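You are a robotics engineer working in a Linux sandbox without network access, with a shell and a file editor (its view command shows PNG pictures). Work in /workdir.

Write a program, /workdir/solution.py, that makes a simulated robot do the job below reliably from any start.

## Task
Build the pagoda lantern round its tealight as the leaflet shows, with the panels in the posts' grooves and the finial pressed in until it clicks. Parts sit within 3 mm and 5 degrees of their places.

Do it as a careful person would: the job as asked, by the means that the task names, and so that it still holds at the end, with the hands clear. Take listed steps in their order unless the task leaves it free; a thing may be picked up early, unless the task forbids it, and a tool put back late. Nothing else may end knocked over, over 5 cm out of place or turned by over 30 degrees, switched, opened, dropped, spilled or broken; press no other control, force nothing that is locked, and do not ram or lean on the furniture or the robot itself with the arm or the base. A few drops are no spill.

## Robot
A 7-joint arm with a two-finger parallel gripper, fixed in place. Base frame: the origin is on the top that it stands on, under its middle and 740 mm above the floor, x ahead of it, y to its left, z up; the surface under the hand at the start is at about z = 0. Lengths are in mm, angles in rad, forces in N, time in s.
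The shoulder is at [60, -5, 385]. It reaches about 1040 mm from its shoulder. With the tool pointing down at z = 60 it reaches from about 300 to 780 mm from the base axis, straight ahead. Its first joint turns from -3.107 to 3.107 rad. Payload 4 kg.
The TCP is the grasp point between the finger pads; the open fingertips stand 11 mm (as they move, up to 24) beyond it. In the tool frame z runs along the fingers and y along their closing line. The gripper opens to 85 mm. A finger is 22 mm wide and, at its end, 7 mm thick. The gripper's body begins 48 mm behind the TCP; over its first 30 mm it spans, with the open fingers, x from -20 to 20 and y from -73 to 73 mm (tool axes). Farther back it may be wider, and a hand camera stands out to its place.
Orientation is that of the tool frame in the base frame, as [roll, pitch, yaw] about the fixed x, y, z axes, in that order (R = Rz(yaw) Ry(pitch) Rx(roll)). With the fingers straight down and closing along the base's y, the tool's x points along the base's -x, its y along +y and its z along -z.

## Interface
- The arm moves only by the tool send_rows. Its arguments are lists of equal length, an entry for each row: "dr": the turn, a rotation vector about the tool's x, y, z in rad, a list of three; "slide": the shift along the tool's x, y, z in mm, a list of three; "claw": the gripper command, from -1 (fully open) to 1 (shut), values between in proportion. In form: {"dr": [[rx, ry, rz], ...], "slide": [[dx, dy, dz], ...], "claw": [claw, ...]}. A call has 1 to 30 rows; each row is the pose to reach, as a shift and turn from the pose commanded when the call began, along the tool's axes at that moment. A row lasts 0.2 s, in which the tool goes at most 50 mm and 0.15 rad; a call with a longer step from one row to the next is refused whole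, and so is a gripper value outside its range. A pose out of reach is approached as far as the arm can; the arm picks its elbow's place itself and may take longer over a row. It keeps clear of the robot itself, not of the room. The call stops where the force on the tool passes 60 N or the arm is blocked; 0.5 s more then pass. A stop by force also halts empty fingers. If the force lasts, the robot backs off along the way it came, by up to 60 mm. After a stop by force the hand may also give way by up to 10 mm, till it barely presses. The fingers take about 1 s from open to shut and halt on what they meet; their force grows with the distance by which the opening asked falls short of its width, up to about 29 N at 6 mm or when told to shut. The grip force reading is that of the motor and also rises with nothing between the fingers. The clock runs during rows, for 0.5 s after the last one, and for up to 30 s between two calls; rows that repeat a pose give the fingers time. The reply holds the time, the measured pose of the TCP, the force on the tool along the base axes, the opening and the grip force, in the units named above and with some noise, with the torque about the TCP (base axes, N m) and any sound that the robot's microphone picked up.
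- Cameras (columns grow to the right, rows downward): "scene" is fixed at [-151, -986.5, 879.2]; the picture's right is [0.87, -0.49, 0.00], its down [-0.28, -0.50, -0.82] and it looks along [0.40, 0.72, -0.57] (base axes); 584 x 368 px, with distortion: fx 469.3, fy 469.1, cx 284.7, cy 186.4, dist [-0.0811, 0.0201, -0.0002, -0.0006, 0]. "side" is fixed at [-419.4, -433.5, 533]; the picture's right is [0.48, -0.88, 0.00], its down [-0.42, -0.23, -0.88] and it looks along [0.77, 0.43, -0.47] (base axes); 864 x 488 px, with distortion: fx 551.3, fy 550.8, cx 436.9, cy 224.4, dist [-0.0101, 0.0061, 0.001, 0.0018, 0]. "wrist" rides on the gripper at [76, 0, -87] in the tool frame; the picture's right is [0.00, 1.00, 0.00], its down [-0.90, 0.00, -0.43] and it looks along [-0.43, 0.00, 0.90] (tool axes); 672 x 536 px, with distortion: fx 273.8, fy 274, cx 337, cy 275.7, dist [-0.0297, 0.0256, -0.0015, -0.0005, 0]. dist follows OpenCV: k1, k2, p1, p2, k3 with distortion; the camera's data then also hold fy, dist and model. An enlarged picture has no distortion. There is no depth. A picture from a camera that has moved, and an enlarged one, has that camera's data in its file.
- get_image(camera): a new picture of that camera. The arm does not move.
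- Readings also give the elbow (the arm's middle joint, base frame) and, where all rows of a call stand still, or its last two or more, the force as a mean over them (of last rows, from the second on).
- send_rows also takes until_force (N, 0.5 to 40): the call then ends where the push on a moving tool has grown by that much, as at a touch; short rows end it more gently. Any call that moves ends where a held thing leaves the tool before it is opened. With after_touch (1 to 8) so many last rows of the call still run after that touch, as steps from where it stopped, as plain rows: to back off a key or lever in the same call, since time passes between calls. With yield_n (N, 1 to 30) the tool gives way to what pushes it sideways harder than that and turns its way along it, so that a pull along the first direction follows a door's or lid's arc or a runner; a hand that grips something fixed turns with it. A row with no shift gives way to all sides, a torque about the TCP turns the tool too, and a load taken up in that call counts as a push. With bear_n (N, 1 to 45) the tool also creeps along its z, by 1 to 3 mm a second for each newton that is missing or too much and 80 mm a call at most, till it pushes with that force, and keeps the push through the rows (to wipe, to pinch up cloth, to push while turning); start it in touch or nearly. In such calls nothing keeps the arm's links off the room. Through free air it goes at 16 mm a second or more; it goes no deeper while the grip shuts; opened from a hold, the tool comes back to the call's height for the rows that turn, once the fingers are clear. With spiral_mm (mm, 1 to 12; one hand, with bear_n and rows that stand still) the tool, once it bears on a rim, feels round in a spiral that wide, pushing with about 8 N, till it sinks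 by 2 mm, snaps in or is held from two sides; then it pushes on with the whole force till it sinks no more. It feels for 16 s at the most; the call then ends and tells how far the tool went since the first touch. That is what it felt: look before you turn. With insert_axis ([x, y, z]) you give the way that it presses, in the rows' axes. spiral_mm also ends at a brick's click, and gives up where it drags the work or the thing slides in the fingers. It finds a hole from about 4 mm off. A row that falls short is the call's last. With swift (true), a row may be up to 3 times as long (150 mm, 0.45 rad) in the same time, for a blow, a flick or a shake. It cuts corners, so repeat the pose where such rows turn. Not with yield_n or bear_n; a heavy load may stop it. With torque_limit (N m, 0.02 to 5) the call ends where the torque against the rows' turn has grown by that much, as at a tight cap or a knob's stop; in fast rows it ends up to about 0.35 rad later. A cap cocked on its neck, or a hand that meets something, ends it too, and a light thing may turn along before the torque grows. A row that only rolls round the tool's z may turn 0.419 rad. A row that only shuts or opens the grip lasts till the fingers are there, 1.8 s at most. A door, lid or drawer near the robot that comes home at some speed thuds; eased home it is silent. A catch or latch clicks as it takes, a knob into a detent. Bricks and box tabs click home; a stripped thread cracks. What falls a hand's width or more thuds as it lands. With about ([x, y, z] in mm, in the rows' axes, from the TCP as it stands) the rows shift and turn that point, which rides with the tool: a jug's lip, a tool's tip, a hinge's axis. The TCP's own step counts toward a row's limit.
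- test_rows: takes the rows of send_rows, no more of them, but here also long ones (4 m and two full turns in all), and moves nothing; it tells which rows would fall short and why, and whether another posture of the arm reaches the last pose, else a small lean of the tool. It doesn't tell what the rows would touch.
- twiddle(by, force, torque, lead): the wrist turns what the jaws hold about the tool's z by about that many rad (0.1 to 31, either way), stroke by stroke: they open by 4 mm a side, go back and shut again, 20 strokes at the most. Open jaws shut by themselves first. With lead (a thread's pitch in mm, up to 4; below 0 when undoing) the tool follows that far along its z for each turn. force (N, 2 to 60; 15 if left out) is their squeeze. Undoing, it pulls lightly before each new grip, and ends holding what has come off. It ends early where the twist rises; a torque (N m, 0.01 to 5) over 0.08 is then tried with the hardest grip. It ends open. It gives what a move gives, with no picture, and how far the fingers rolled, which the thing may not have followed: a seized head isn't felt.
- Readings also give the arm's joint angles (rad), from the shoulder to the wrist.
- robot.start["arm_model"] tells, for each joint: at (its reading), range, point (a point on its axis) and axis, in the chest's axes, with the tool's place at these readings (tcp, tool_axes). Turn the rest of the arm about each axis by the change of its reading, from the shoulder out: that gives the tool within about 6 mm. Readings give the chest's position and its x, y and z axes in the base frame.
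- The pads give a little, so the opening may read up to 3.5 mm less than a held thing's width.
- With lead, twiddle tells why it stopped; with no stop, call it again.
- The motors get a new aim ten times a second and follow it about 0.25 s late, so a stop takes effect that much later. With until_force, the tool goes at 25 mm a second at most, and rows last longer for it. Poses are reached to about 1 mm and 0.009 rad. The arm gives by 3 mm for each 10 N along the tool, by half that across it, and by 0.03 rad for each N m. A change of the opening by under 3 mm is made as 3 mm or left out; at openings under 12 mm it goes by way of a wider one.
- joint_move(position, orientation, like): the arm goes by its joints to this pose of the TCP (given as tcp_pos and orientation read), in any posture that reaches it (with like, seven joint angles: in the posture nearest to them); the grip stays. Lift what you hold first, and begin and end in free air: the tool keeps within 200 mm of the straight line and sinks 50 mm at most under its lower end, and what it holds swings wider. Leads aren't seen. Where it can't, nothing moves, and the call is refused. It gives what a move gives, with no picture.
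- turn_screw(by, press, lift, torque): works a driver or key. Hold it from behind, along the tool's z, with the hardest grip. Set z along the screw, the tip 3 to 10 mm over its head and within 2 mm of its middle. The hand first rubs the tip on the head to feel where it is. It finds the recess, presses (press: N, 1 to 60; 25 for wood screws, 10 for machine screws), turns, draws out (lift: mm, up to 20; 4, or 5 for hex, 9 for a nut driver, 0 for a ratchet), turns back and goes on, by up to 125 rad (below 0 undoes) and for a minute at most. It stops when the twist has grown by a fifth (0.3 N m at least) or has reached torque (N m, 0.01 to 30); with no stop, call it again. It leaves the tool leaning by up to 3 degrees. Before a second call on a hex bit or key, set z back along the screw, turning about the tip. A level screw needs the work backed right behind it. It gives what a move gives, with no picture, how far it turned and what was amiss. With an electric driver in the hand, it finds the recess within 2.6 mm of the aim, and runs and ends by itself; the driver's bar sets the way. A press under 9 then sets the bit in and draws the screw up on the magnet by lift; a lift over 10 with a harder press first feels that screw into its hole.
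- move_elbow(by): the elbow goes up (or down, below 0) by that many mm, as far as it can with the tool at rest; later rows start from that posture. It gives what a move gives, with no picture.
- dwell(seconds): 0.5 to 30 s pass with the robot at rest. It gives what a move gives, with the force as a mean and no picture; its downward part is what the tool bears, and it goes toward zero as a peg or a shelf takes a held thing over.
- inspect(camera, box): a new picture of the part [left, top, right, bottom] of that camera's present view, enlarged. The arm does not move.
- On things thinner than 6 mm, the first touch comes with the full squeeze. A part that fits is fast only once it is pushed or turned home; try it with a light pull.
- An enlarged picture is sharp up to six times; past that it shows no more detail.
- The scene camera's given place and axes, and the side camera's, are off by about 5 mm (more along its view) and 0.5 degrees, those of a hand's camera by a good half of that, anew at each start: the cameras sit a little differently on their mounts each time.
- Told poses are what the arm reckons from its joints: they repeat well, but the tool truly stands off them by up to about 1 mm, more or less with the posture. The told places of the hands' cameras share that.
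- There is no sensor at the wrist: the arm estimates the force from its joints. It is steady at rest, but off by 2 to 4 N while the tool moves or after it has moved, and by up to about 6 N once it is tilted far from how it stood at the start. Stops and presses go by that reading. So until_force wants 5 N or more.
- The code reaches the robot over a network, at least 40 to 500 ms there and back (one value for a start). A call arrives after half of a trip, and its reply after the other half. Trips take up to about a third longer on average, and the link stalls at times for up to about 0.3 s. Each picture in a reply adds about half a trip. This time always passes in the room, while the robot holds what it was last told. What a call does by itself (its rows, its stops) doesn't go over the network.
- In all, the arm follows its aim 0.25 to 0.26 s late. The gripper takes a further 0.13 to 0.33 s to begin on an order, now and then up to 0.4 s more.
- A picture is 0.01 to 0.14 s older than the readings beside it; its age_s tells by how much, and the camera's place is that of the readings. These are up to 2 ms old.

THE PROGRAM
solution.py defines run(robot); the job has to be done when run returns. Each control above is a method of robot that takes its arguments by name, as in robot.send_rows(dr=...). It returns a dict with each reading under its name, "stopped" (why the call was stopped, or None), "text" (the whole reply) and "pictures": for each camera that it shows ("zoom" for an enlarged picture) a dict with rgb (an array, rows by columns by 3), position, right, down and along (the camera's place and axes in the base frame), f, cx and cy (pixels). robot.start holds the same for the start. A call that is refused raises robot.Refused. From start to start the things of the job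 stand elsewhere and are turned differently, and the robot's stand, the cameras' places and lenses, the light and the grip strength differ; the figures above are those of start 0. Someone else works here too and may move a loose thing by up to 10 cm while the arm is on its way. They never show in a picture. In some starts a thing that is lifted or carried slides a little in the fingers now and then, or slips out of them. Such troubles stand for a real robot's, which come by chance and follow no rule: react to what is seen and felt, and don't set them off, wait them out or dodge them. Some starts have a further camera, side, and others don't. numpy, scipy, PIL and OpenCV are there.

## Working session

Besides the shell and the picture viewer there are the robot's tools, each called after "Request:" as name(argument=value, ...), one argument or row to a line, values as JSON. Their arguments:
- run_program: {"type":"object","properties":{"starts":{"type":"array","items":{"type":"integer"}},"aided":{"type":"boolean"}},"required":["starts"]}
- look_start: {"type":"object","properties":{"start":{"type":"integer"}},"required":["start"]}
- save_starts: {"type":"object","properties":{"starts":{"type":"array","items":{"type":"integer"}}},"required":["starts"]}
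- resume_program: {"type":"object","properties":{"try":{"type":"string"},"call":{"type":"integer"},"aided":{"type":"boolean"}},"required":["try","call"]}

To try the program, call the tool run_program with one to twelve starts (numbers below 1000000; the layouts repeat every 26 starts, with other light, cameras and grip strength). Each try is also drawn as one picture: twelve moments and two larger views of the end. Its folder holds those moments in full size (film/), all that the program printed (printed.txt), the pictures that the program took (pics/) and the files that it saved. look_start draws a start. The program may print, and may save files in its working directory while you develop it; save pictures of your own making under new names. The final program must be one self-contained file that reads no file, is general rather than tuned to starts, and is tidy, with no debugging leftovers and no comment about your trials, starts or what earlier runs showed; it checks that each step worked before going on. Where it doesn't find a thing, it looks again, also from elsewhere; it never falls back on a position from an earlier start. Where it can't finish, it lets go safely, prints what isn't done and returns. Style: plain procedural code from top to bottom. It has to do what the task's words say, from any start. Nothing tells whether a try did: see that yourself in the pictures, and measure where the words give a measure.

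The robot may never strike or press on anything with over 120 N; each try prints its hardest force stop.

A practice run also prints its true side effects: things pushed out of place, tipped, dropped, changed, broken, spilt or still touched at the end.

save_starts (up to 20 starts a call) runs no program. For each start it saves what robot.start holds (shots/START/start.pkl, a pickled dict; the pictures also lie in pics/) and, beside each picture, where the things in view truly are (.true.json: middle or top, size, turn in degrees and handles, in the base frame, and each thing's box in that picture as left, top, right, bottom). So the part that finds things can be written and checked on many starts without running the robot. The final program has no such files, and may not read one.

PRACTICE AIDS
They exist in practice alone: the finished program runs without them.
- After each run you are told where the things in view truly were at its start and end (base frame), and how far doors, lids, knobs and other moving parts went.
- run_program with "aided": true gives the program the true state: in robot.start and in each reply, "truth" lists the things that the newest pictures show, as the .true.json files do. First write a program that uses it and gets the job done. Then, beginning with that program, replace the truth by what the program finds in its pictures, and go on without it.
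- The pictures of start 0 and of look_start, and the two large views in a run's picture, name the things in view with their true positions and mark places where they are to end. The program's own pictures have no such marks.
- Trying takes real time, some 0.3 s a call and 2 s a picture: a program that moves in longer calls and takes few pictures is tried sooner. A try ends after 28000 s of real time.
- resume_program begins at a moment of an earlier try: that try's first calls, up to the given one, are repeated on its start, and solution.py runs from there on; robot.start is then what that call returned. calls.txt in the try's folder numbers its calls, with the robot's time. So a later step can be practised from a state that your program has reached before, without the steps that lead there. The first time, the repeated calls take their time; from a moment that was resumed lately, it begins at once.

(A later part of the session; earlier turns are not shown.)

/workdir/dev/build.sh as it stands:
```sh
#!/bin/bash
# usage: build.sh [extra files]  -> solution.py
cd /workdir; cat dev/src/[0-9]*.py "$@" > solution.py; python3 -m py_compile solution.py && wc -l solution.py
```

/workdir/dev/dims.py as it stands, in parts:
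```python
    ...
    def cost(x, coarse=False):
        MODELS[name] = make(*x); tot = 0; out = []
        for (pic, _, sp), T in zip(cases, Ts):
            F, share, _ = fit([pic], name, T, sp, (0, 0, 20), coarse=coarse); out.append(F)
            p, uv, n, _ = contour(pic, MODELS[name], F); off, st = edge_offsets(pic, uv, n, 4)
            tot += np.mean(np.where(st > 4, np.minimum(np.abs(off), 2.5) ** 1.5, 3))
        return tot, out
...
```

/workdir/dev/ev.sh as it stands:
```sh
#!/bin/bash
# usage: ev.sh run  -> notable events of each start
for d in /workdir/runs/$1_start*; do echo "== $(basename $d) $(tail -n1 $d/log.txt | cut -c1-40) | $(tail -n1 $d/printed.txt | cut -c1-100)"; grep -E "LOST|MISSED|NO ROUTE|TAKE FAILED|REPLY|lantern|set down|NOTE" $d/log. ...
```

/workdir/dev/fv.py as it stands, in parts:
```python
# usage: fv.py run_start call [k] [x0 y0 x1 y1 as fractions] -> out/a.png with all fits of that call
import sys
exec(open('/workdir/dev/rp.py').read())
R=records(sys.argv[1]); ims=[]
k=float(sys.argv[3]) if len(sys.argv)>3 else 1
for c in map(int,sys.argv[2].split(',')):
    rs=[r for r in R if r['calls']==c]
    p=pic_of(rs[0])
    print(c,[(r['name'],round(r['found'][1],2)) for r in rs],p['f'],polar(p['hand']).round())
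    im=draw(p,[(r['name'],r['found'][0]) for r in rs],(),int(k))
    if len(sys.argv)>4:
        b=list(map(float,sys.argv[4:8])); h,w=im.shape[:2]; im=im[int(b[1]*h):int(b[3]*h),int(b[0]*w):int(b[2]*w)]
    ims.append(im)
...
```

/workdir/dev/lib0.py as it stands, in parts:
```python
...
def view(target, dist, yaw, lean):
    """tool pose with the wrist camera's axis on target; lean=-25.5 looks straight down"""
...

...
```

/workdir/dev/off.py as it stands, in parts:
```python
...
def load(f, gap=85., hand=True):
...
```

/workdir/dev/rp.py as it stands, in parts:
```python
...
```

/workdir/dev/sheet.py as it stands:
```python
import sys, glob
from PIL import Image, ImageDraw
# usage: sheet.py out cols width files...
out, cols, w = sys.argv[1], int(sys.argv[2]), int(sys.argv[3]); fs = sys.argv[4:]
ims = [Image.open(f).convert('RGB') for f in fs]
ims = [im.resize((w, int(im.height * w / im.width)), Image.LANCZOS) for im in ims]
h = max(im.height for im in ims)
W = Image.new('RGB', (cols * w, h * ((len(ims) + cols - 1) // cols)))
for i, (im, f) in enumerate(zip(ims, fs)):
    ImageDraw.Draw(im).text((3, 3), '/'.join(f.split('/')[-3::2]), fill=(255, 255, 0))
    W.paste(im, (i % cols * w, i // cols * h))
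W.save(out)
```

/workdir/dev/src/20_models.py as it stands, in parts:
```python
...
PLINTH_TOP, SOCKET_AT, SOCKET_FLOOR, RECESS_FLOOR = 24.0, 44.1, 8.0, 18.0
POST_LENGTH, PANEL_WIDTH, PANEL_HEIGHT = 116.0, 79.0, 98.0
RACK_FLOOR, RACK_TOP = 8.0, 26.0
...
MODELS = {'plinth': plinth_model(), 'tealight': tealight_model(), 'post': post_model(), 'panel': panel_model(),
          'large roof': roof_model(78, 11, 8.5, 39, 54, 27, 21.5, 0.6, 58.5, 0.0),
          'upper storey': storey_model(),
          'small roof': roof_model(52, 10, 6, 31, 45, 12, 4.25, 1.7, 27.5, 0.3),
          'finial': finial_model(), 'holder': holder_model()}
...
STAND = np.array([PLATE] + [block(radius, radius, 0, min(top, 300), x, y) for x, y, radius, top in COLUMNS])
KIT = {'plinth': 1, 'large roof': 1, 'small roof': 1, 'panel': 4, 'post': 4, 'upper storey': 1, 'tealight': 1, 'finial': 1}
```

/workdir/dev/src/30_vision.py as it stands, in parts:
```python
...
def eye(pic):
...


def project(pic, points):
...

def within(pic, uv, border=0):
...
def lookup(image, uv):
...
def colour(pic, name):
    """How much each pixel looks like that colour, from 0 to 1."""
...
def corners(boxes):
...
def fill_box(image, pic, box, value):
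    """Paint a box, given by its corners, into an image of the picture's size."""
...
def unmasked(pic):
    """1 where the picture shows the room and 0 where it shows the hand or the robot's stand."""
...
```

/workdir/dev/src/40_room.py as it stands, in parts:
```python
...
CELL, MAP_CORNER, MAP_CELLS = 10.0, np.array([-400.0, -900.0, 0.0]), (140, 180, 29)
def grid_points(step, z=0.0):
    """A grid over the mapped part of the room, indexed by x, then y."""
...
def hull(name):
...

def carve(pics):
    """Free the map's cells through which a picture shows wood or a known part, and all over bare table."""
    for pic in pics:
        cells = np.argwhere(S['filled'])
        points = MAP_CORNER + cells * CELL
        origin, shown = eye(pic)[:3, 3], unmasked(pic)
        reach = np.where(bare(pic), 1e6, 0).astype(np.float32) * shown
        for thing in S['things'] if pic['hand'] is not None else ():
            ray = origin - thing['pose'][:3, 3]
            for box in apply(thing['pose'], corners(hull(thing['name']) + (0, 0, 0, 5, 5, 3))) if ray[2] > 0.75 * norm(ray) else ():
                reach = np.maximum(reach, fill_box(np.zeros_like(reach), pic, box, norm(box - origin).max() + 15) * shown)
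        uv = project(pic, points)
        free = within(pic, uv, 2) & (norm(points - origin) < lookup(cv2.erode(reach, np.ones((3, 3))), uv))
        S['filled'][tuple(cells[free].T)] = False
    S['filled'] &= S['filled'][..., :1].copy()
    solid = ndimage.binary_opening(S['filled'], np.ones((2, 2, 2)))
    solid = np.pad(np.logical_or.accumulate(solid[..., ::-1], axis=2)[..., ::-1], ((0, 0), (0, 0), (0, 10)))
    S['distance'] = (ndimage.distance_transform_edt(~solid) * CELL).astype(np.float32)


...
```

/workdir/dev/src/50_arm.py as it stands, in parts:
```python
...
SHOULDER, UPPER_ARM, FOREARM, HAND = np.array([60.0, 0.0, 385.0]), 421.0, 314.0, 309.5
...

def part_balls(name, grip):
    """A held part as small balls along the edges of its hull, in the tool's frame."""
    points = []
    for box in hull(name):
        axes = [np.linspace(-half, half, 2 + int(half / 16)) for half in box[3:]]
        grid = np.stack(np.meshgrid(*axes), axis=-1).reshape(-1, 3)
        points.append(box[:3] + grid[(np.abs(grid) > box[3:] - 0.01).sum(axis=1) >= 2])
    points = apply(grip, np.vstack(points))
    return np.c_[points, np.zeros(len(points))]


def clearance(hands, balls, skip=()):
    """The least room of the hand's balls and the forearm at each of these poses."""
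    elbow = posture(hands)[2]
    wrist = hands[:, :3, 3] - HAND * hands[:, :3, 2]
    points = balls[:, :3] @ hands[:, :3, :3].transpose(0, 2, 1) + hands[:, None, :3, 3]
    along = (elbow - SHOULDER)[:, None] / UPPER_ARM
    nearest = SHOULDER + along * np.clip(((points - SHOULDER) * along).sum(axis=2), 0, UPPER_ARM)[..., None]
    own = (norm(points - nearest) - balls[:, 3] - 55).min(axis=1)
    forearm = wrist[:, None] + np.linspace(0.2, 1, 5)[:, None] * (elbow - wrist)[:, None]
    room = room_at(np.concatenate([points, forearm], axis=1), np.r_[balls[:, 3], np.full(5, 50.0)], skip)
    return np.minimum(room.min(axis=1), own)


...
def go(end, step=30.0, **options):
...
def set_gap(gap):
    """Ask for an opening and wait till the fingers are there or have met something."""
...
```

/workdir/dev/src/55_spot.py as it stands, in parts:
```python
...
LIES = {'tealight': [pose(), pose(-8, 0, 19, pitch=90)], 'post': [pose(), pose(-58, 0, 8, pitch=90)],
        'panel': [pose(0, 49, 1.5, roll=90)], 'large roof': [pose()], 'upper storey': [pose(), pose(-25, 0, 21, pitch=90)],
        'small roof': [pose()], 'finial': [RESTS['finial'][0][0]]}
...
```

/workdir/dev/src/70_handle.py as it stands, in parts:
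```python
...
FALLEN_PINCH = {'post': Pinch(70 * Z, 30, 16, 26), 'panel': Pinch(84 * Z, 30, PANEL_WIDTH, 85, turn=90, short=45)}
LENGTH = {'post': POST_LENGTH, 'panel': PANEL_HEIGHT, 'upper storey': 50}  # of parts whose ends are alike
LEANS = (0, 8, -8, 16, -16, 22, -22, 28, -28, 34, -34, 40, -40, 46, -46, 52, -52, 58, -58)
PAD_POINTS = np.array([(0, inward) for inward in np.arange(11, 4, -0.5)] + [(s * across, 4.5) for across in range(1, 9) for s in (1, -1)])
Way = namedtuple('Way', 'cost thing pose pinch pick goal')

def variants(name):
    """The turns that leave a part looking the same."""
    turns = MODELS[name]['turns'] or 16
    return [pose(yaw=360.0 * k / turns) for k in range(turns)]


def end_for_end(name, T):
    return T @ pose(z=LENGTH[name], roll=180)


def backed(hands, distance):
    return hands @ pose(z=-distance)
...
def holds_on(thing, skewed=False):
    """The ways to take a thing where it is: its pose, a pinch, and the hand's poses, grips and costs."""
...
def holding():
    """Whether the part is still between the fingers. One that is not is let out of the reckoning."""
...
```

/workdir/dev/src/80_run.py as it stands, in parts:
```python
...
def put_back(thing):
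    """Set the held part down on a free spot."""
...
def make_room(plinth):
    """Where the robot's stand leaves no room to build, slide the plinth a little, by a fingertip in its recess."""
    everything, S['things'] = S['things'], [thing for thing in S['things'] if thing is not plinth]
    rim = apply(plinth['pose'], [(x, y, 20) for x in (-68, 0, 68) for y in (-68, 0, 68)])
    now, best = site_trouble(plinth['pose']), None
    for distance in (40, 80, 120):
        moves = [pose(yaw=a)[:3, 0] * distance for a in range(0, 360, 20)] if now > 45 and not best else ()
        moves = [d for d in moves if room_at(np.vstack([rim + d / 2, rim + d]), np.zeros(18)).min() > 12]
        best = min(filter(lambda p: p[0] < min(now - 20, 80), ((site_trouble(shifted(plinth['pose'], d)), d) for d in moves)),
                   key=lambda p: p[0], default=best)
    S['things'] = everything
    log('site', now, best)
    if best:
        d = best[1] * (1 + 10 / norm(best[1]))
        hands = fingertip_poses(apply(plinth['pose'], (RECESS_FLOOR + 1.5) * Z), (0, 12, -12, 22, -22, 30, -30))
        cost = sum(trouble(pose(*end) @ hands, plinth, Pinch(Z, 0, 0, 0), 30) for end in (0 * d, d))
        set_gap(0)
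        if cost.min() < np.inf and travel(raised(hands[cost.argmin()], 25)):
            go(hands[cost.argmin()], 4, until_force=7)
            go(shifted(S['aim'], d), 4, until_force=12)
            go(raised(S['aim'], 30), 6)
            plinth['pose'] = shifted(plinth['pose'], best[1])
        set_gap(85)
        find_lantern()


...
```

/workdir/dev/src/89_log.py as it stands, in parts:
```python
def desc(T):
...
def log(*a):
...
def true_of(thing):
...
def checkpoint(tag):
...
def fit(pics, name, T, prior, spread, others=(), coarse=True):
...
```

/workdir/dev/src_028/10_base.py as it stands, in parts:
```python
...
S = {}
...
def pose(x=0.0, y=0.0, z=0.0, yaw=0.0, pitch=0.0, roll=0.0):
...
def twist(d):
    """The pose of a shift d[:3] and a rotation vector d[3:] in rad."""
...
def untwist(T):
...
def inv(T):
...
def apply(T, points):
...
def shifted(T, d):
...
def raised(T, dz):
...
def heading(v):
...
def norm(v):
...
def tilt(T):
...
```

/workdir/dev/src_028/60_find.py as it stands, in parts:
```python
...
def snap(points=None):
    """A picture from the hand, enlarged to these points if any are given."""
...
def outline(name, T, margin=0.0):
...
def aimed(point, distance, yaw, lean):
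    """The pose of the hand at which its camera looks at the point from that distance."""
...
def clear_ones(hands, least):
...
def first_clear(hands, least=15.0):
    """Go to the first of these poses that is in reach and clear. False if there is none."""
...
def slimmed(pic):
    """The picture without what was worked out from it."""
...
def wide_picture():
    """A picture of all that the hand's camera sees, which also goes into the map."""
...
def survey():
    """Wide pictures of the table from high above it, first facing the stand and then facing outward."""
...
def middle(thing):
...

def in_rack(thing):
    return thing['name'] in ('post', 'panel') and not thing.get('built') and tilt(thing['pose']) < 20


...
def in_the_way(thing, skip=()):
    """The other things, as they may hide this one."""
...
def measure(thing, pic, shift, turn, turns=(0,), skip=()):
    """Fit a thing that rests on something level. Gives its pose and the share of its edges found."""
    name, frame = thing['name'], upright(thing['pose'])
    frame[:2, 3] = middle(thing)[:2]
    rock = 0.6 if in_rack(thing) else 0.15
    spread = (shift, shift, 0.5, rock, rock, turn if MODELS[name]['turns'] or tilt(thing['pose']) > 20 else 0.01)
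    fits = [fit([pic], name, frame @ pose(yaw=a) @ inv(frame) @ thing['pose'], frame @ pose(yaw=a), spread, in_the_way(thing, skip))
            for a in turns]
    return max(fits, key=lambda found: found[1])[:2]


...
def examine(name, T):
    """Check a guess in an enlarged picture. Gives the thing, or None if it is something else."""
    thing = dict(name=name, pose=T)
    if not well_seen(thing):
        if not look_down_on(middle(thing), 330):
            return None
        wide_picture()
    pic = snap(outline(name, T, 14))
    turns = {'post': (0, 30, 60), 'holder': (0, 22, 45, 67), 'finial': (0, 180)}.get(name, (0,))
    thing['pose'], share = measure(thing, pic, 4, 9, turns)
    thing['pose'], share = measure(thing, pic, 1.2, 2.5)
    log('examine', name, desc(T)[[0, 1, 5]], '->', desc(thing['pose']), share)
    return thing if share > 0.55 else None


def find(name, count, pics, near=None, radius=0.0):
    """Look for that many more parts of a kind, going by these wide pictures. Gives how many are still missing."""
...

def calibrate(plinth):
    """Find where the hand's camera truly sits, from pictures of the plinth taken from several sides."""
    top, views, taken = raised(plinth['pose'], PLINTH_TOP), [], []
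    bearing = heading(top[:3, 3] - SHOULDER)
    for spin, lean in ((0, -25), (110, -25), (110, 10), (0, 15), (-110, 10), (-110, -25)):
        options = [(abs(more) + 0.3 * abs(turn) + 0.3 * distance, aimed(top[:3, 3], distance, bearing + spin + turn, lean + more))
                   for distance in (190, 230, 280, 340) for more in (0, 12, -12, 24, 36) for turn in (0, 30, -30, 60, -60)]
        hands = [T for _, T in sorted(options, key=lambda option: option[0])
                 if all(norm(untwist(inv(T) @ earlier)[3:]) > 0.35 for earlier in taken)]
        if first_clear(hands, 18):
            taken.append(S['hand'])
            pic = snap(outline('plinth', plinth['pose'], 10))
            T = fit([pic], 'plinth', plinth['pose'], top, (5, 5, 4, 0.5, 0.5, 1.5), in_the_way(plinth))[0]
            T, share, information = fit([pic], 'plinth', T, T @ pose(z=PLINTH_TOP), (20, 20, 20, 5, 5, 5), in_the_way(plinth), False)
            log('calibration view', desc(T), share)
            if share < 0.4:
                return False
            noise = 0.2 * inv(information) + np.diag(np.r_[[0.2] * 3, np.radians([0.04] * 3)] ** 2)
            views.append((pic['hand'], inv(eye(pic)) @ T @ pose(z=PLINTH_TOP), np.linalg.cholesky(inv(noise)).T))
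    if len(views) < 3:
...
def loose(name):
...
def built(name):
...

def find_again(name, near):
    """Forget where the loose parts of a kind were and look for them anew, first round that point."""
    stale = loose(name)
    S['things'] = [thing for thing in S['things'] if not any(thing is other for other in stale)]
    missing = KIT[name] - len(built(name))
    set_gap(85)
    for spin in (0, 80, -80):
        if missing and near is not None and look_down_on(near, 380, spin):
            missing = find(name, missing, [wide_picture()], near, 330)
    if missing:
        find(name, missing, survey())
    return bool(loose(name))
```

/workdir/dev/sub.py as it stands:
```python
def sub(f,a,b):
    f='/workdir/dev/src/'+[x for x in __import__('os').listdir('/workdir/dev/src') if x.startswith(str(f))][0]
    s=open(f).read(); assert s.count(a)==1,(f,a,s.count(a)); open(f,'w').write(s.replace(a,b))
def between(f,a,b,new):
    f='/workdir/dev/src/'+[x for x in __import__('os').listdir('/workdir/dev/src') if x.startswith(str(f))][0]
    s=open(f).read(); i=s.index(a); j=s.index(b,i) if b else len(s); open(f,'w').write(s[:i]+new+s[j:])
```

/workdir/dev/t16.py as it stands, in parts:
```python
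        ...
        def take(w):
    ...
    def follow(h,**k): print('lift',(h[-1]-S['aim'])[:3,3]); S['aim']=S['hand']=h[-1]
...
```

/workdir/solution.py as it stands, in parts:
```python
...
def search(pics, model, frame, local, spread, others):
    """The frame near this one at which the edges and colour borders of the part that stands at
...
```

View /workdir/out/b.png

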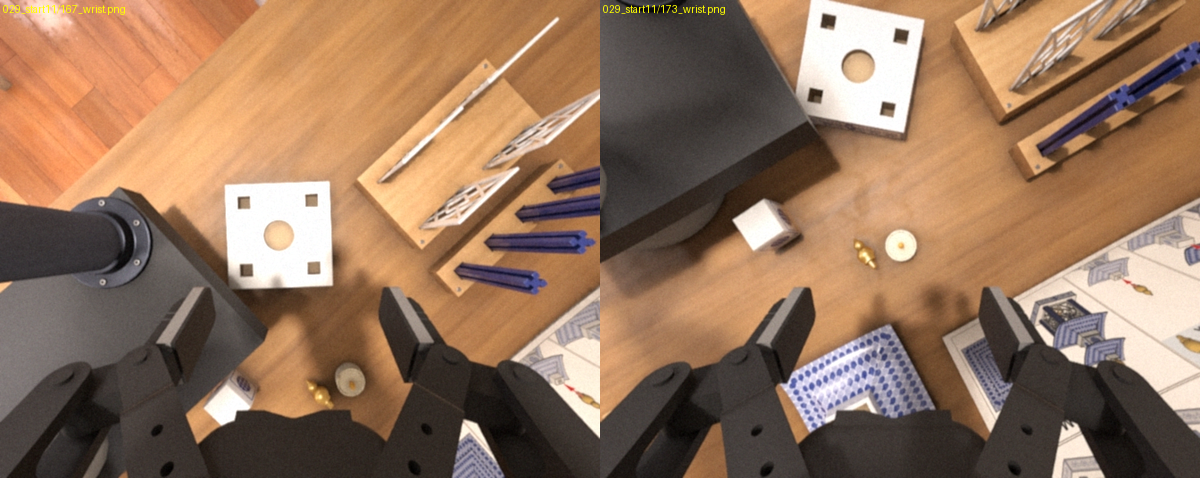

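```bash
cd /workdir; python3 dev/sheet.py out/b.png 2 700 runs/029_start11/pics/000_s*.png; python3 - <<'E'
import json,glob
for f in glob.glob('/workdir/shots/11/pics/*true.json')[:1]:
    d=json.load(open(f)); print(str(d)[:300])
E
```

```text
{'time_s': 0.0, 'things': [{'name': 'lantern plinth', 'centre': [39.0, 294.0, 12.0], 'size': [136.0, 136.0, 24.0], 'yaw': 49.0, 'tilt': 0, 'foot_top_z': [0.0, 24.0], 'box': [143, 34, 297, 209]}, {'name': 'battery tealight', 'centre': [258.0, 230.0, 17.0], 'size': [38.0, 38.0, 33.0], 'yaw': 2.0, 'til
```

View /workdir/out/b.png

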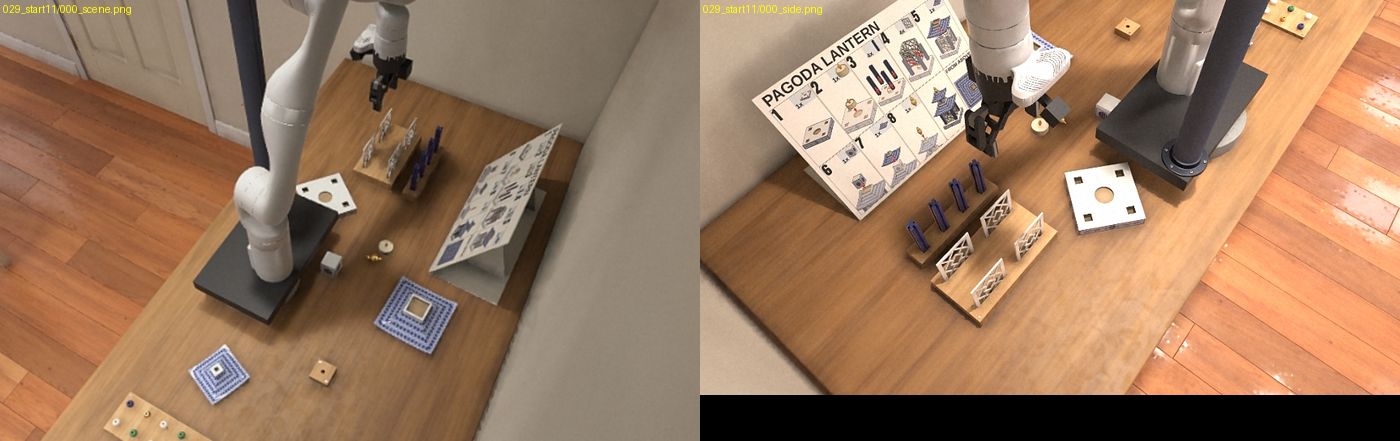

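```bash
cd /workdir; python3 - <<'E'
exec(open('/workdir/dev/sub.py').read())
sub(80,"            go(shifted(S['aim'], d), 4, until_force=12)\n","            log('in recess', S['hand'][:3, 3] - hands[cost.argmin()][:3, 3], S['reply']['wrist_force'])\n            go(shifted(S['aim'], d), 4, until_force=28)\n            log('slid', S['hand'][:3, 3] - hands[cost.argmin()][:3, 3], S['reply']['wrist_force'])\n")
E
dev/build.sh
```

```text
1897 solution.py
```

Request:
run_program(
  starts=[5,11,12,20],
  aided=true,
)

```text
start 5: the program ran to its end; ended at 865 s after 333 calls; force stops 0; side effects: none; picture: runs/030_start5/film.png
truly, at the start (base frame, mm): lantern plinth middle [396.0, 25.0, 12.0], turned 116.0 degrees; battery tealight middle [180.0, 53.0, 17.0], turned -168.0 degrees; grooved post middle [570.0, -351.0, 66.0], turned 135.0 degrees; fretwork panel middle [672.0, -227.0, 57.0], turned 135.0 degrees; grooved post middle [532.0, -313.0, 66.0], turned 135.0 degrees; fretwork panel middle [593.0, -148.0, 57.0], turned 135.0 degrees; grooved post middle [494.0, -274.0, 66.0], turned 135.0 degrees; fretwork panel middle [616.0, -284.0, 57.0], turned 135.0 degrees; grooved post middle [455.0, -236.0, 66.0], turned 135.0 degrees; fretwork panel middle [537.0, -204.0, 57.0], turned 135.0 degrees; large roof middle [231.0, 231.0, 27.0], turned 127.0 degrees; small roof middle [23.0, 331.0, 23.0], turned -25.0 degrees; brass finial middle [280.0, 102.0, 10.0], turned 128.0 degrees
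truly, at the end (base frame, mm): lantern plinth middle [396.0, 25.0, 12.0], turned 116.0 degrees; battery tealight middle [395.0, 25.0, 35.0], turned 173.0 degrees; grooved post middle [455.0, 4.0, 66.0], turned -154.0 degrees; fretwork panel middle [356.0, 5.0, 73.0], turned 116.0 degrees; grooved post middle [417.0, 83.0, 66.0], turned -154.0 degrees; fretwork panel middle [436.0, 44.0, 73.0], turned 116.0 degrees; grooved post middle [337.0, 45.0, 66.0], turned -155.0 degrees; fretwork panel middle [416.0, -15.0, 73.0], turned -154.0 degrees; grooved post middle [376.0, -34.0, 66.0], turned -154.0 degrees; fretwork panel middle [377.0, 65.0, 73.0], turned -154.0 degrees; large roof middle [396.0, 25.0, 144.0], turned -154.0 degrees; small roof middle [23.0, 331.0, 23.0], turned -25.0 degrees; brass finial middle [280.0, 102.0, 10.0], turned 128.0 degrees
Not done: upper storey not in place

start 11: the program ran to its end; ended at 994 s after 457 calls; force stops 0; side effects: none; picture: runs/030_start11/film.png
truly, at the start (base frame, mm): lantern plinth middle [39.0, 294.0, 12.0], turned 49.0 degrees; battery tealight middle [258.0, 230.0, 17.0], turned 2.0 degrees; grooved post middle [245.0, 601.0, 66.0], turned -90.0 degrees; fretwork panel middle [85.0, 586.0, 57.0], turned -90.0 degrees; grooved post middle [245.0, 547.0, 66.0], turned -90.0 degrees; fretwork panel middle [85.0, 474.0, 57.0], turned -90.0 degrees; grooved post middle [245.0, 493.0, 66.0], turned -90.0 degrees; fretwork panel middle [165.0, 586.0, 57.0], turned -90.0 degrees; grooved post middle [245.0, 439.0, 66.0], turned -90.0 degrees; fretwork panel middle [165.0, 474.0, 57.0], turned -90.0 degrees; large roof middle [408.0, 87.0, 27.0], turned -93.0 degrees; upper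 storey middle [159.0, 107.0, 25.0], turned -177.0 degrees; small roof middle [65.0, -270.0, 23.0], turned -112.0 degrees; brass finial middle [243.0, 186.0, 10.0], turned 142.0 degrees; leaflet middle [490.0, 423.0, 133.0], turned -92.0 degrees
truly, at the end (base frame, mm): lantern plinth middle [76.0, 305.0, 12.0], turned 50.0 degrees; battery tealight middle [75.0, 305.0, 35.0], turned -15.0 degrees; grooved post middle [81.0, 243.0, 66.0], turned -40.0 degrees; fretwork panel middle [47.0, 271.0, 73.0], turned -40.0 degrees; grooved post middle [13.0, 300.0, 66.0], turned -40.0 degrees; fretwork panel middle [109.0, 277.0, 73.0], turned -131.0 degrees; grooved post middle [70.0, 367.0, 66.0], turned -41.0 degrees; fretwork panel middle [104.0, 338.0, 73.0], turned -41.0 degrees; grooved post middle [138.0, 310.0, 66.0], turned -130.0 degrees; fretwork panel middle [42.0, 333.0, 73.0], turned -131.0 degrees; large roof middle [75.0, 306.0, 144.0], turned -40.0 degrees; upper storey middle [75.0, 305.0, 187.0], turned -130.0 degrees; small roof middle [75.0, 305.0, 228.0], turned 50.0 degrees; brass finial middle [75.0, 305.0, 264.0], turned -25.0 degrees; leaflet middle [490.0, 423.0, 133.0], turned -92.0 degrees
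The lantern is built and the finial clicked.

start 12: the program ran to its end; ended at 773 s after 343 calls; force stops 0; side effects: none; picture: runs/030_start12/film.png
truly, at the start (base frame, mm): lantern plinth middle [416.0, 178.0, 12.0], turned -15.0 degrees; battery tealight middle [542.0, -58.0, 17.0], turned -145.0 degrees; grooved post middle [345.0, 551.0, 66.0], turned -90.0 degrees; fretwork panel middle [185.0, 536.0, 57.0], turned -90.0 degrees; grooved post middle [345.0, 497.0, 66.0], turned -90.0 degrees; fretwork panel middle [185.0, 424.0, 57.0], turned -90.0 degrees; grooved post middle [345.0, 443.0, 66.0], turned -90.0 degrees; fretwork panel middle [265.0, 536.0, 57.0], turned -90.0 degrees; grooved post middle [345.0, 389.0, 66.0], turned -90.0 degrees; fretwork panel middle [265.0, 424.0, 57.0], turned -90.0 degrees; large roof middle [209.0, -107.0, 27.0], turned -98.0 degrees; upper storey middle [141.0, 154.0, 25.0], turned -84.0 degrees; small roof middle [136.0, -285.0, 23.0], turned 115.0 degrees; brass finial middle [423.0, -237.0, 10.0], turned -25.0 degrees
truly, at the end (base frame, mm): lantern plinth middle [416.0, 178.0, 12.0], turned -15.0 degrees; battery tealight middle [416.0, 178.0, 35.0], turned -115.0 degrees; grooved post middle [470.0, 210.0, 66.0], turned 165.0 degrees; fretwork panel middle [427.0, 221.0, 73.0], turned 165.0 degrees; grooved post middle [447.0, 125.0, 66.0], turned 166.0 degrees; fretwork panel middle [459.0, 167.0, 73.0], turned -105.0 degrees; grooved post middle [362.0, 148.0, 66.0], turned 165.0 degrees; fretwork panel middle [404.0, 136.0, 73.0], turned 165.0 degrees; grooved post middle [385.0, 233.0, 66.0], turned -105.0 degrees; fretwork panel middle [373.0, 190.0, 73.0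], turned -105.0 degrees; large roof middle [416.0, 178.0, 144.0], turned -15.0 degrees; upper storey middle [416.0, 178.0, 187.0], turned -105.0 degrees; small roof middle [416.0, 177.0, 228.0], turned 165.0 degrees; brass finial middle [416.0, 177.0, 264.0], turned -75.0 degrees
The lantern is built and the finial clicked.

start 20: the program ran to its end; ended at 924 s after 370 calls; force stops 0; side effects: none; picture: runs/030_start20/film.png
truly, at the start (base frame, mm): lantern plinth middle [101.0, 375.0, 12.0], turned 169.0 degrees; battery tealight middle [334.0, -54.0, 17.0], turned 138.0 degrees; grooved post middle [345.0, 651.0, 66.0], turned -90.0 degrees; fretwork panel middle [185.0, 636.0, 57.0], turned -90.0 degrees; grooved post middle [345.0, 597.0, 66.0], turned -90.0 degrees; fretwork panel middle [185.0, 524.0, 57.0], turned -90.0 degrees; grooved post middle [345.0, 543.0, 66.0], turned -90.0 degrees; fretwork panel middle [265.0, 636.0, 57.0], turned -90.0 degrees; grooved post middle [345.0, 489.0, 66.0], turned -90.0 degrees; fretwork panel middle [265.0, 524.0, 57.0], turned -90.0 degrees; large roof middle [284.0, 156.0, 27.0], turned 17.0 degrees; upper storey middle [552.0, -73.0, 25.0], turned -161.0 degrees; small roof middle [143.0, -202.0, 23.0], turned -103.0 degrees; brass finial middle [470.0, 50.0, 10.0], turned -105.0 degrees; leaflet middle [526.0, 528.0, 133.0], turned -77.0 degrees
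truly, at the end (base frame, mm): lantern plinth middle [101.0, 375.0, 12.0], turned 169.0 degrees; battery tealight middle [101.0, 376.0, 35.0], turned -97.0 degrees; grooved post middle [136.0, 324.0, 66.0], turned 169.0 degrees; fretwork panel middle [109.0, 419.0, 73.0], turned -11.0 degrees; grooved post middle [50.0, 341.0, 66.0], turned 170.0 degrees; fretwork panel middle [144.0, 367.0, 73.0], turned -101.0 degrees; grooved post middle [66.0, 427.0, 66.0], turned 169.0 degrees; fretwork panel middle [93.0, 333.0, 73.0], turned 169.0 degrees; grooved post middle [153.0, 410.0, 66.0], turned -101.0 degrees; fretwork panel middle [57.0, 383.0, 73.0], turned -101.0 degrees; large roof middle [101.0, 376.0, 144.0], turned 169.0 degrees; upper storey middle [100.0, 376.0, 187.0], turned -101.0 degrees; small roof middle [100.0, 376.0, 228.0], turned 79.0 degrees; brass finial middle [100.0, 376.0, 264.0], turned -48.0 degrees
The lantern is built and the finial clicked.
```

```bash
cd /workdir; cp solution.py dev/good_030.py; dev/ev.sh 030; grep -E "recess|slid" runs/030_start11/log.txt; grep -E "storey|survey" runs/030_start5/log.txt | cut -c1-150 | tail -n 32; grep -h "held" runs/030*/log.txt | awk '{print}' | python3 -c "
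import sys,re,numpy as np
for l in sys.stdin:
    m=re.search(r'\] held (.*?) \[(.*?)\] \[(.*?)\] (.*)',l); d=np.array(m[2].split(),float); r=np.array(m[3].split(),float)
    if abs(d).max()>1.9 or abs(r).max()>2: print(re.sub(' +',' ',l.strip()))"
```

```text
== 030_start11 [457 994 70] END rss 443 | The lantern is built and the finial clicked.
[140 297 29] lantern [ 75.17 304.79 0.38 -0.04 0.05 49.72] 1.0
[269 568 45] REPLY send_rows stopped in row 10: the held thing left the tool; the commanded pose is now the measured one {}
[269 570 45] LOST panel [164.5 474.2 136.6 179.98 8.08 89.95] true ([166.0, 473.0, 57.0], -90.0, 0, [8.0, 106.0])
[414 903 67] set down 0.65
== 030_start12 [343 773 57] END rss 425 | The lantern is built and the finial clicked.
[207 459 42] MISSED panel 99.18 feeling
== 030_start20 [370 924 56] END rss 423 | The lantern is built and the finial clicked.
== 030_start5 [333 865 54] END rss 423 | Not done: upper storey not in place
[172 430 35] MISSED post 13.71 
[131 276 28] in recess [-0.07  0.14  0.34] [-2.8, 1.3, 2.0]
[132 280 28] slid [41.33 14.34  2.74] [-10.6, -3.2, 8.2]
[5 10 1] survey [ 50. 340. 380.  11.  19. 150.]
[7 17 1] survey [-50. 340. 380.  11.  19. 150.]
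[12 29 1] survey [-60. 470. 380.  -0. -22.   0.]
[14 34 2] survey [ -0. 472. 380.  -0. -22.  -0.]
[16 40 2] survey [ 60. 471. 380.  -1. -22.  -0.]
[18 44 2] survey [ 50. 600. 379.  -0. -22.   0.]
[20 48 2] survey [ 20. 600. 379.  -0. -22.   0.]
[22 53 2] survey [-20. 599. 379.  -0. -22.   0.]
[24 57 2] survey [-50. 599. 380.   0. -22.   0.]
[83 197 20] examine upper storey [  37.5 -160.    22.5] -> [  34.56 -158.43   -0.02   -0.01   -0.      1.63] 0.15
[88 211 21] examine upper storey [ 577.5 -340.    15. ] -> [ 566.16 -335.7    -0.     -0.02   -0.02    3.7 ] 0.16
[92 225 22] examine upper storey [-272.5  580.    60. ] -> [-276.4   574.82    0.08   -0.02   -0.01   66.07] 0.12
[93 225 22] examine upper storey [-177.5  465.    67.5] -> [-185.74  460.3     0.07   -0.02   -0.01   61.07] 0.26
[99 244 22] examine upper storey [185.   67.5  60. ] -> [178.64  60.84   0.01  -0.01  -0.01  57.24] 0.13
[288 742 49] survey [ 50. 340. 379.  11.  19. 150.]
[292 751 49] survey [-50. 339. 380.  11.  19. 150.]
[297 764 49] survey [-60. 470. 380.  -0. -22.   0.]
[299 769 49] survey [ -0. 470. 380.  -0. -22.  -0.]
[301 775 49] survey [ 60. 470. 379.  -0. -22.   0.]
[303 778 50] survey [ 50. 600. 380.  -0. -22.   0.]
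[305 782 50] survey [ 20. 600. 380.  -0. -22.   0.]
[307 787 50] survey [-20. 600. 380.  -0. -22.   0.]
[309 792 50] survey [-50. 599. 380.   0. -22.   0.]
[315 808 52] examine upper storey [  37.5 -160.    22.5] -> [  35.54 -159.08   -0.05    0.      0.      3.59] 0.13
[322 833 53] examine upper storey [-177.5  462.5   60. ] -> [-183.65  461.85    0.6    -0.01    0.04   44.89] 0.31
[323 833 53] examine upper storey [-270.   572.5   67.5] -> [-268.15  574.68   -0.01    0.      0.     81.96] 0.1
[327 844 53] examine upper storey [ 50. 850.  45.] -> [ 43.68 846.24  -0.04   0.    -0.01  47.17] 0.05
[331 855 54] examine upper storey [-45. 445.  45.] -> [-46.84 442.01  -0.01   0.    -0.01  46.06] 0.13Traceback (most recent call last):
  File "<string>", line 4, in <module>
    m=re.search(r'\] held (.*?) \[(.*?)\] \[(.*?)\] (.*)',l); d=np.array(m[2].split(),float); r=np.array(m[3].split(),float)
                                                                         ~^^^
TypeError: 'NoneType' object is not subscriptable
```

```bash
cd /workdir; python3 dev/fv.py 030_start5 83,315 1; grep -h "\] held" runs/030*/log.txt | python3 -c "
import sys,re,numpy as np
for l in sys.stdin:
    m=re.search(r'\] held (.*?) \[(.*?)\] \[(.*?)\] (.*)',l); d=np.array(m[2].split(),float); r=np.array(m[3].split(),float)
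    if abs(d).max()>1.9 or abs(r).max()>2: print(re.sub(' +',' ',l.strip()))"; grep -B6 -A8 "MISSED" runs/030_start5/log.txt | grep -E "held|lowered|placed"| cut -c1-150;  grep -B9 -A12 "MISSED" runs/030_start12/log.txt | grep -E "held|lowered|placed"| cut -c1-150
```

```text
83 [('upper storey', 0.17), ('upper storey', 0.15)] 1358.5 [ -87.  172.  245.  -23.    9. -111.]
315 [('upper storey', 0.17), ('upper storey', 0.13)] 1360.3 [ -87.  172.  244.  -23.    9. -111.]
[204 450 41] held panel [-0.06 -0. -5.35] [-0.16 0.21 0.06] 0.75 [0.75 0.75 0.75 0.73 0.74]
[169 421 35] held post [ 2.87 0.02 -1.83] [-0.42 0.57 -0.4 ] 0.94 [0.78 0.66 0.69 0.52 0.94]
[169 421 35] held post [ 2.87  0.02 -1.83] [-0.42  0.57 -0.4 ] 0.94 [0.78 0.66 0.69 0.52 0.94]
[172 430 35]   lowered [ 0.58 -0.24 13.71] [-0.03 -0.04  0.06] True [1.1, -0.4, -0.1]
[175 434 35] held post [-0.86  0.01 -0.25] [ 0.06 -1.03 -0.  ] 0.88 [0.88 0.89]
[178 444 35]   lowered [0.54 0.5  0.27] [ 0.15 -0.03 -0.02] True [0.6, 0.8, 1.1]
[181 449 36] placed post [-0.27 -1.3  -0.65 -1.2   0.05  0.26] 0.95 true ([376.0, -34.0, 66.0], -154.0, 0, [8.0, 124.0])
[204 450 41] held panel [-0.06 -0.   -5.35] [-0.16  0.21  0.06] 0.75 [0.75 0.75 0.75 0.73 0.74]
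[207 459 42]   lowered [ 1.02  0.44 99.18] [-0.07 -0.06  0.07] True [-0.3, -0.3, 0.5]
[210 462 42] held panel [-1.05 -0.08 -0.72] [-0.03  0.69  0.07] 0.71 [0.71 0.71]
[214 476 43]   lowered [ 0.45 -0.32  0.09] [ 0.02 -0.09  0.02] True [0.9, -0.4, 1.5]
[217 480 43] placed panel [-0.   -0.03  0.1   0.07  0.   -0.16] 0.89 true ([459.0, 168.0, 73.0], -105.0, 0, [24.0, 122.0])
```

View /workdir/out/a.png

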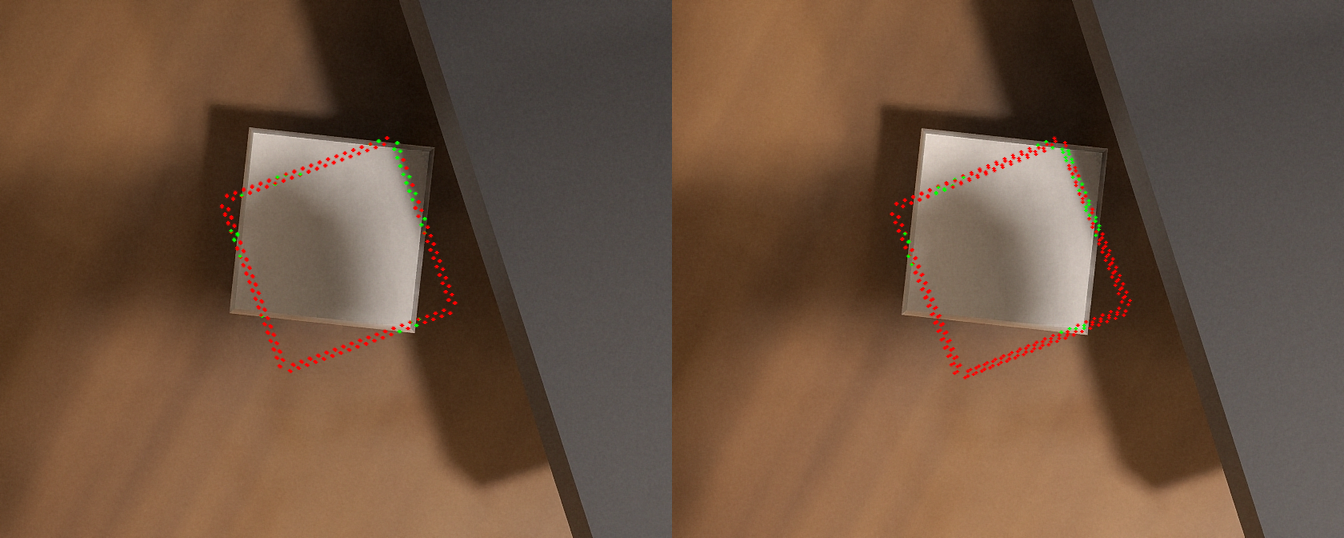

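```bash
cd /workdir; python3 - <<'E'
exec(open('/workdir/dev/sub.py').read())
sub(60,'''    turns = {'post': (0, 30, 60), 'holder': (0, 22, 45, 67), 'finial': (0, 180)}.get(name, (0,))
    thing['pose'], share = measure(thing, pic, 4, 9, turns)
    thing['pose'], share = measure(thing, pic, 1.2, 2.5)
''','''    turns = {'post': (0, 30, 60), 'holder': (0, 22, 45, 67), 'finial': (0, 180)}.get(name, (0,))
    more = {'finial': range(0, 360, 30), 'panel': (0, 20, -20), 'tealight': (0,)}.get(name, (0, 22, 45, 67))
    for shift, turns in ((4, turns), (7, more)):
        thing['pose'] = measure(dict(thing, pose=T), pic, shift, 9, turns)[0]
        thing['pose'], share = measure(thing, pic, 1.2, 2.5)
        if share > 0.55 or name == 'holder':
            break
''')
between(60,"def calibrate(","            pic = snap(outline('plinth'",'''def look_from(point, distance, spin, lean, earlier):
    """Aim the hand's camera at a point with about that spin and lean, but not as from the earlier poses."""
    bearing = heading(point - SHOULDER)
    options = [(abs(more) + 0.3 * abs(turn) + 0.3 * farther, aimed(point, distance + farther, bearing + spin + turn, lean + more))
               for farther in (0, 40, 90, 150) for more in (0, 12, -12, 24, 36) for turn in (0, 30, -30, 60, -60)]
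    return first_clear([T for _, T in sorted(options, key=lambda option: option[0])
                        if all(norm(untwist(inv(T) @ other)[3:]) > 0.35 for other in earlier)], 18)


def calibrate(plinth):
    """Find where the hand's camera truly sits, from pictures of the plinth taken from several sides."""
    top, views = raised(plinth['pose'], PLINTH_TOP), []
    for spin, lean in ((0, -25), (110, -25), (110, 10), (0, 15), (-110, 10), (-110, -25)):
        if look_from(top[:3, 3], 190, spin, lean, [view[0] for view in views]):
''')
between(60,"def find_again(",None,'''def find_fallen(name, pics, point):
    """Look for one part in any pose round a point, in pictures from several sides. False if there is none."""
    centre, best, best_share = pose(*outline(name, np.eye(4)).mean(axis=0)), None, 0.55
    for T in fallen_guesses(pics, name, point, 260, 4.0):
        thing = dict(name=name, pose=T)
        others = in_the_way(thing)
        for spin in (0, 30, 60) if name == 'post' else (0,):
            there = T @ pose(yaw=spin)
            for spread in ((2.5, 2.5, 2.5, 5, 5, 8), (1, 1, 1, 2, 2, 3)):
                there, share, _ = fit(pics, name, there, there @ centre, spread, others)
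            log('fallen', name, desc(there), share)
            if share > best_share and outline(name, there)[:, 2].min() > -5:
                best, best_share = there, share
    if best is not None:
        best = end_for_end(name, best) if name in LENGTH and tilt(best) > 90 else best
        S['things'].append(dict(name=name, pose=best @ pose(yaw=0 if MODELS[name]['turns'] else heading(best[2, :2]))))
        log('FOUND', name, desc(best), tilt(best), best_share, middle(S['things'][-1]), 'true', true_of(S['things'][-1]))
    return best is not None


def find_round(name, count, point):
    """Look for that many parts round a point, standing or fallen. Gives how many are still missing."""
    pics, known = [], len(S['things'])
    for spin, lean in ((0, 5), (115, 5), (0, -35), (-115, 5)):
        if look_from(point, 290, spin, lean, [pic['hand'] for pic in pics]):
            pics.append(wide_picture())
    if len(pics) < 2:
        return count
    keep_scene(name, pics, point)  # dev
    count = find(name, count, pics, point, 330)
    for thing in S['things'][known:]:
        share = fit(pics, name, thing['pose'], thing['pose'], (1, 1, 1, 0.5, 0.5, 1), in_the_way(thing), False)[1]
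        log('confirm', name, desc(thing['pose']), share)
        if share < 0.55 and norm(middle(thing) - point) < 150:
            forget([thing])
            count += 1
    while count and find_fallen(name, pics, point):
        count -= 1
    return count


def find_again(name, near):
    """Forget where the loose parts of a kind were and look for them anew, first round that point."""
    forget(loose(name))
    missing = KIT[name] - len(built(name))
    set_gap(85)
    if near is not None:
        missing = find_round(name, missing, near)
    if missing:
        pics = survey()
        missing = find(name, missing, pics)
        for T in fallen_guesses(pics, name, SHOULDER, 850, 7.0)[:3] if missing else ():
            missing = missing and find_round(name, missing, middle(dict(name=name, pose=T)))
    return bool(loose(name))
''')
sub(60,"def find_fallen(",'''def forget(things):
    S['things'] = [thing for thing in S['things'] if not any(thing is other for other in things)]


def find_fallen(''')
sub(60,"def in_rack(thing):\n    return thing['name'] in ('post', 'panel') and not thing.get('built') and tilt(thing['pose']) < 20",
"def in_rack(thing):\n    standing = tilt(thing['pose']) < 8 and abs(thing['pose'][2, 3] - RACK_FLOOR) < 4\n    return thing['name'] in ('post', 'panel') and standing and not thing.get('built')")
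sub(60,'''    rock = 0.6 if in_rack(thing) else 0.15
''','''    rock = 0.6 if in_rack(thing) or tilt(thing['pose']) > 3 else 0.15
''')
sub(70,"LENGTH = {'post': POST_LENGTH, 'panel': PANEL_HEIGHT, 'upper storey': 50}  # of parts whose ends are alike\n","")
sub(70,'''def variants(name):
    """The turns that leave a part looking the same."""
    turns = MODELS[name]['turns'] or 16
    return [pose(yaw=360.0 * k / turns) for k in range(turns)]


def end_for_end(name, T):
    return T @ pose(z=LENGTH[name], roll=180)


''','')
sub(20,"'tealight': 1, 'finial': 1}\n",''''tealight': 1, 'finial': 1}
LENGTH = {'post': POST_LENGTH, 'panel': PANEL_HEIGHT, 'upper storey': 50}  # of the parts whose ends are alike


def variants(name):
    """The turns that leave a part looking the same."""
    turns = MODELS[name]['turns'] or 16
    return [pose(yaw=360.0 * k / turns) for k in range(turns)]


def end_for_end(name, T):
    return T @ pose(z=LENGTH[name], roll=180)
''')
s=open('/workdir/dev/src/55_spot.py').read()
s+='''

def fresh_colour(pic, name):
    """Above 0 where the picture shows the part's colour, below 0 where it doesn't, and 0 where the
    view is barred or something known has that colour."""
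    paint, shown = MODELS[name]['colour'], unmasked(pic)
    known = np.zeros_like(shown)
    uv = project(pic, MAP_CORNER + np.argwhere(S['distance'] == 0) * CELL)
    known[tuple(np.rint(uv[within(pic, uv)]).astype(int).T[::-1])] = 1
    known = cv2.dilate(known, np.ones((17, 17)))
    for thing in S['things']:
        if thing['name'] != 'holder' and (paint in ('pale', MODELS[thing['name']]['colour']) or 'roof' in thing['name']):
            for box in apply(thing['pose'], corners(hull(thing['name']) + (0, 0, 0, 2, 2, 2))):
                fill_box(known, pic, box, 1)
    value = colour(pic, paint) - 0.45
    return np.where(value > 0, value * (1 - known), 1.5 * value) * shown


def fallen_guesses(pics, name, near, radius, step):
    """Poses of any tilt at which the part would cover the most of its colour that nothing known accounts for."""
    rng, fields = np.random.default_rng(0), [fresh_colour(pic, name) for pic in pics]

    def evidence(points):
        uvs = [project(pic, points) for pic in pics]
        seen = [within(pic, uv) for pic, uv in zip(pics, uvs)]
        return sum(lookup(field, uv) * there for field, uv, there in zip(fields, uvs, seen)) / np.maximum(sum(seen), 3)

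    def merit(R, t):
        points = inner @ R.as_matrix().transpose(0, 2, 1) + t[:, None]
        lowest = points[..., 2].min(axis=1)
        return evidence(points).mean(axis=1) - 0.02 * np.maximum(1 - lowest, 0) - 0.004 * np.maximum(lowest - 30, 0)

    ground = grid_points(step).reshape(-1, 3)
    ground = ground[(norm(ground[:, :2] - near[:2]) < radius) & (ndimage.map_coordinates(S['walls'], ((ground - MAP_CORNER) / CELL).T[:2], order=0) > 0)]
    seeds = np.vstack([ground[evidence(ground + z * Z) > 0.12] + z * Z for z in step * np.arange(0.5, 20)])
    if not len(seeds):
        return []
    inner = box_edges(hull(name) - (0, 0, 0, 2.5, 2.5, 2.5) * (hull(name) > 3), 9)
    inner = inner[rng.permutation(len(inner))[:48]]
    centre, count = inner.mean(axis=0), 24000
    inner -= centre
    level = Rotation.from_matrix([rest[:3, :3] for rest in LIES[name]])[rng.integers(len(LIES[name]), size=count // 2)]
    R = Rotation.concatenate([Rotation.from_rotvec(rng.uniform(0, 2 * np.pi, (count // 2, 1)) * Z) * level,
                              Rotation.from_quat(rng.normal(size=(count // 2, 4)))])
    t = seeds[rng.integers(len(seeds), size=count)] - R.apply(inner[rng.integers(len(inner), size=count)])
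    kept = np.argsort(-merit(R, t))[:200]
    R, t = R[kept], t[kept]
    for scale in (10, 8, 6, 4, 3, 2, 1.5):
        change = rng.normal(size=(200, 40, 6)) * scale * (np.arange(40) / 40)[:, None]
        R = Rotation.from_rotvec(change[..., 3:].reshape(-1, 3) / norm(inner).max()) * R[np.repeat(np.arange(200), 40)]
        t = (t[:, None] + change[..., :3]).reshape(-1, 3)
        merits = merit(R, t).reshape(200, 40)
        kept = np.arange(200) * 40 + merits.argmax(axis=1)
        R, t, merits = R[kept], t[kept], merits.max(axis=1)
    found = []
    for k in np.argsort(-merits):
        T = twist(np.r_[t[k], R[k].as_rotvec()]) @ pose(*-centre)
        points = apply(T, inner + centre)
        if merits[k] > 0.05 and all(norm(points[:, None] - other).min(axis=1).max() > 3 * step for _, other in found):
            found.append((T, points))
    return [T for T, _ in found[:8]]
'''
open('/workdir/dev/src/55_spot.py','w').write(s)
between(50,"def part_balls(","def clearance(",'''def part_balls(name, grip):
    """A held part as small balls along the edges of its hull, in the tool's frame."""
    points = apply(grip, box_edges(hull(name), 32))
    return np.c_[points, np.zeros(len(points))]


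''')
sub(40,"def carve(",'''def box_edges(boxes, step):
    """Points along the edges of boxes, about a step apart."""
    points = []
    for box in boxes:
        axes = [np.linspace(-half, half, 2 + int(2 * half / step)) for half in box[3:]]
        grid = np.stack(np.meshgrid(*axes), axis=-1).reshape(-1, 3)
        points.append(box[:3] + grid[(np.abs(grid) > box[3:] - 0.01).sum(axis=1) >= 2])
    return np.vstack(points)


def carve(''')
s=open('/workdir/dev/src/89_log.py').read()
s+='''

def keep_scene(name, pics, point):
    if 'robot' in S:
        S['scene'] = (name, [slimmed(p) for p in pics], point, S.get('truth'))
        checkpoint('scene')
        del S['scene']
'''
open('/workdir/dev/src/89_log.py','w').write(s)
E
cat > dev/drop.py <<'E'


plain_lift, DROPPED = lift, []


def lift():
    plain_lift()
    name = S['held']['name']
    key = (name, len(built(name)))
    if key not in DROPPED and name in DROP and holding():
        DROPPED.append(key)
        rng = np.random.default_rng(len(DROPPED) + int(abs(S['hand'][0, 3])))
        for _ in range(20):
            T = shifted(S['aim'], (*rng.uniform(-22, 22, 2), rng.uniform(30, 120))) @ twist(np.r_[0, 0, 0, rng.uniform(-0.12, 0.12, 3)])
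            if len(clear_ones([T], 5)):
                go(raised(S['aim'], 25)); go(T)
                S['claw'] = -1.0
                follow([S['aim']] * 5)
                log('NOTE dropped', key)
                break


DROP = %s
E
sed "s/%s/('tealight','post','panel','large roof','upper storey','small roof','finial')/" dev/drop.py > /tmp/d.py; cat >> /tmp/d.py <<'E'


def finish(steps):
    for step in steps[:5] + steps[5:9] + steps[9:]:
        name = step[0]
        parts = [p for p in loose(name) if not p.get('done')]
        holds = [(h[4].min(), p, h) for p in parts for h in holds_on(p)]
        if not holds: continue
        _, p, h = min(holds, key=lambda x: x[0])
        DROPPED.clear()
        out = take(Way(0, p, h[0], h[1], h[2][h[4].argmin()], 0))
        if out != 'gone': 
            log('NOTE', out); 
            if holding(): put_back(p)
            continue
        forget([p]); n = len(S['things'])
        set_gap(85)
        miss = find_round(name, 1, middle(p) * (1, 1, 0))
        log('NOTE result', name, miss, [(t['centre'], t['tilt'], t['foot_top_z']) for t in S['truth'] if name.split()[-1] in t['name'] and (t['tilt'] > 3 or name not in ('post', 'panel'))])
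        for t in S['things'][n:]: t['done'] = True
    return 'data'
E
dev/build.sh /tmp/d.py; cp /tmp/d.py dev/dropdata.py
```

```text
2068 solution.py
```

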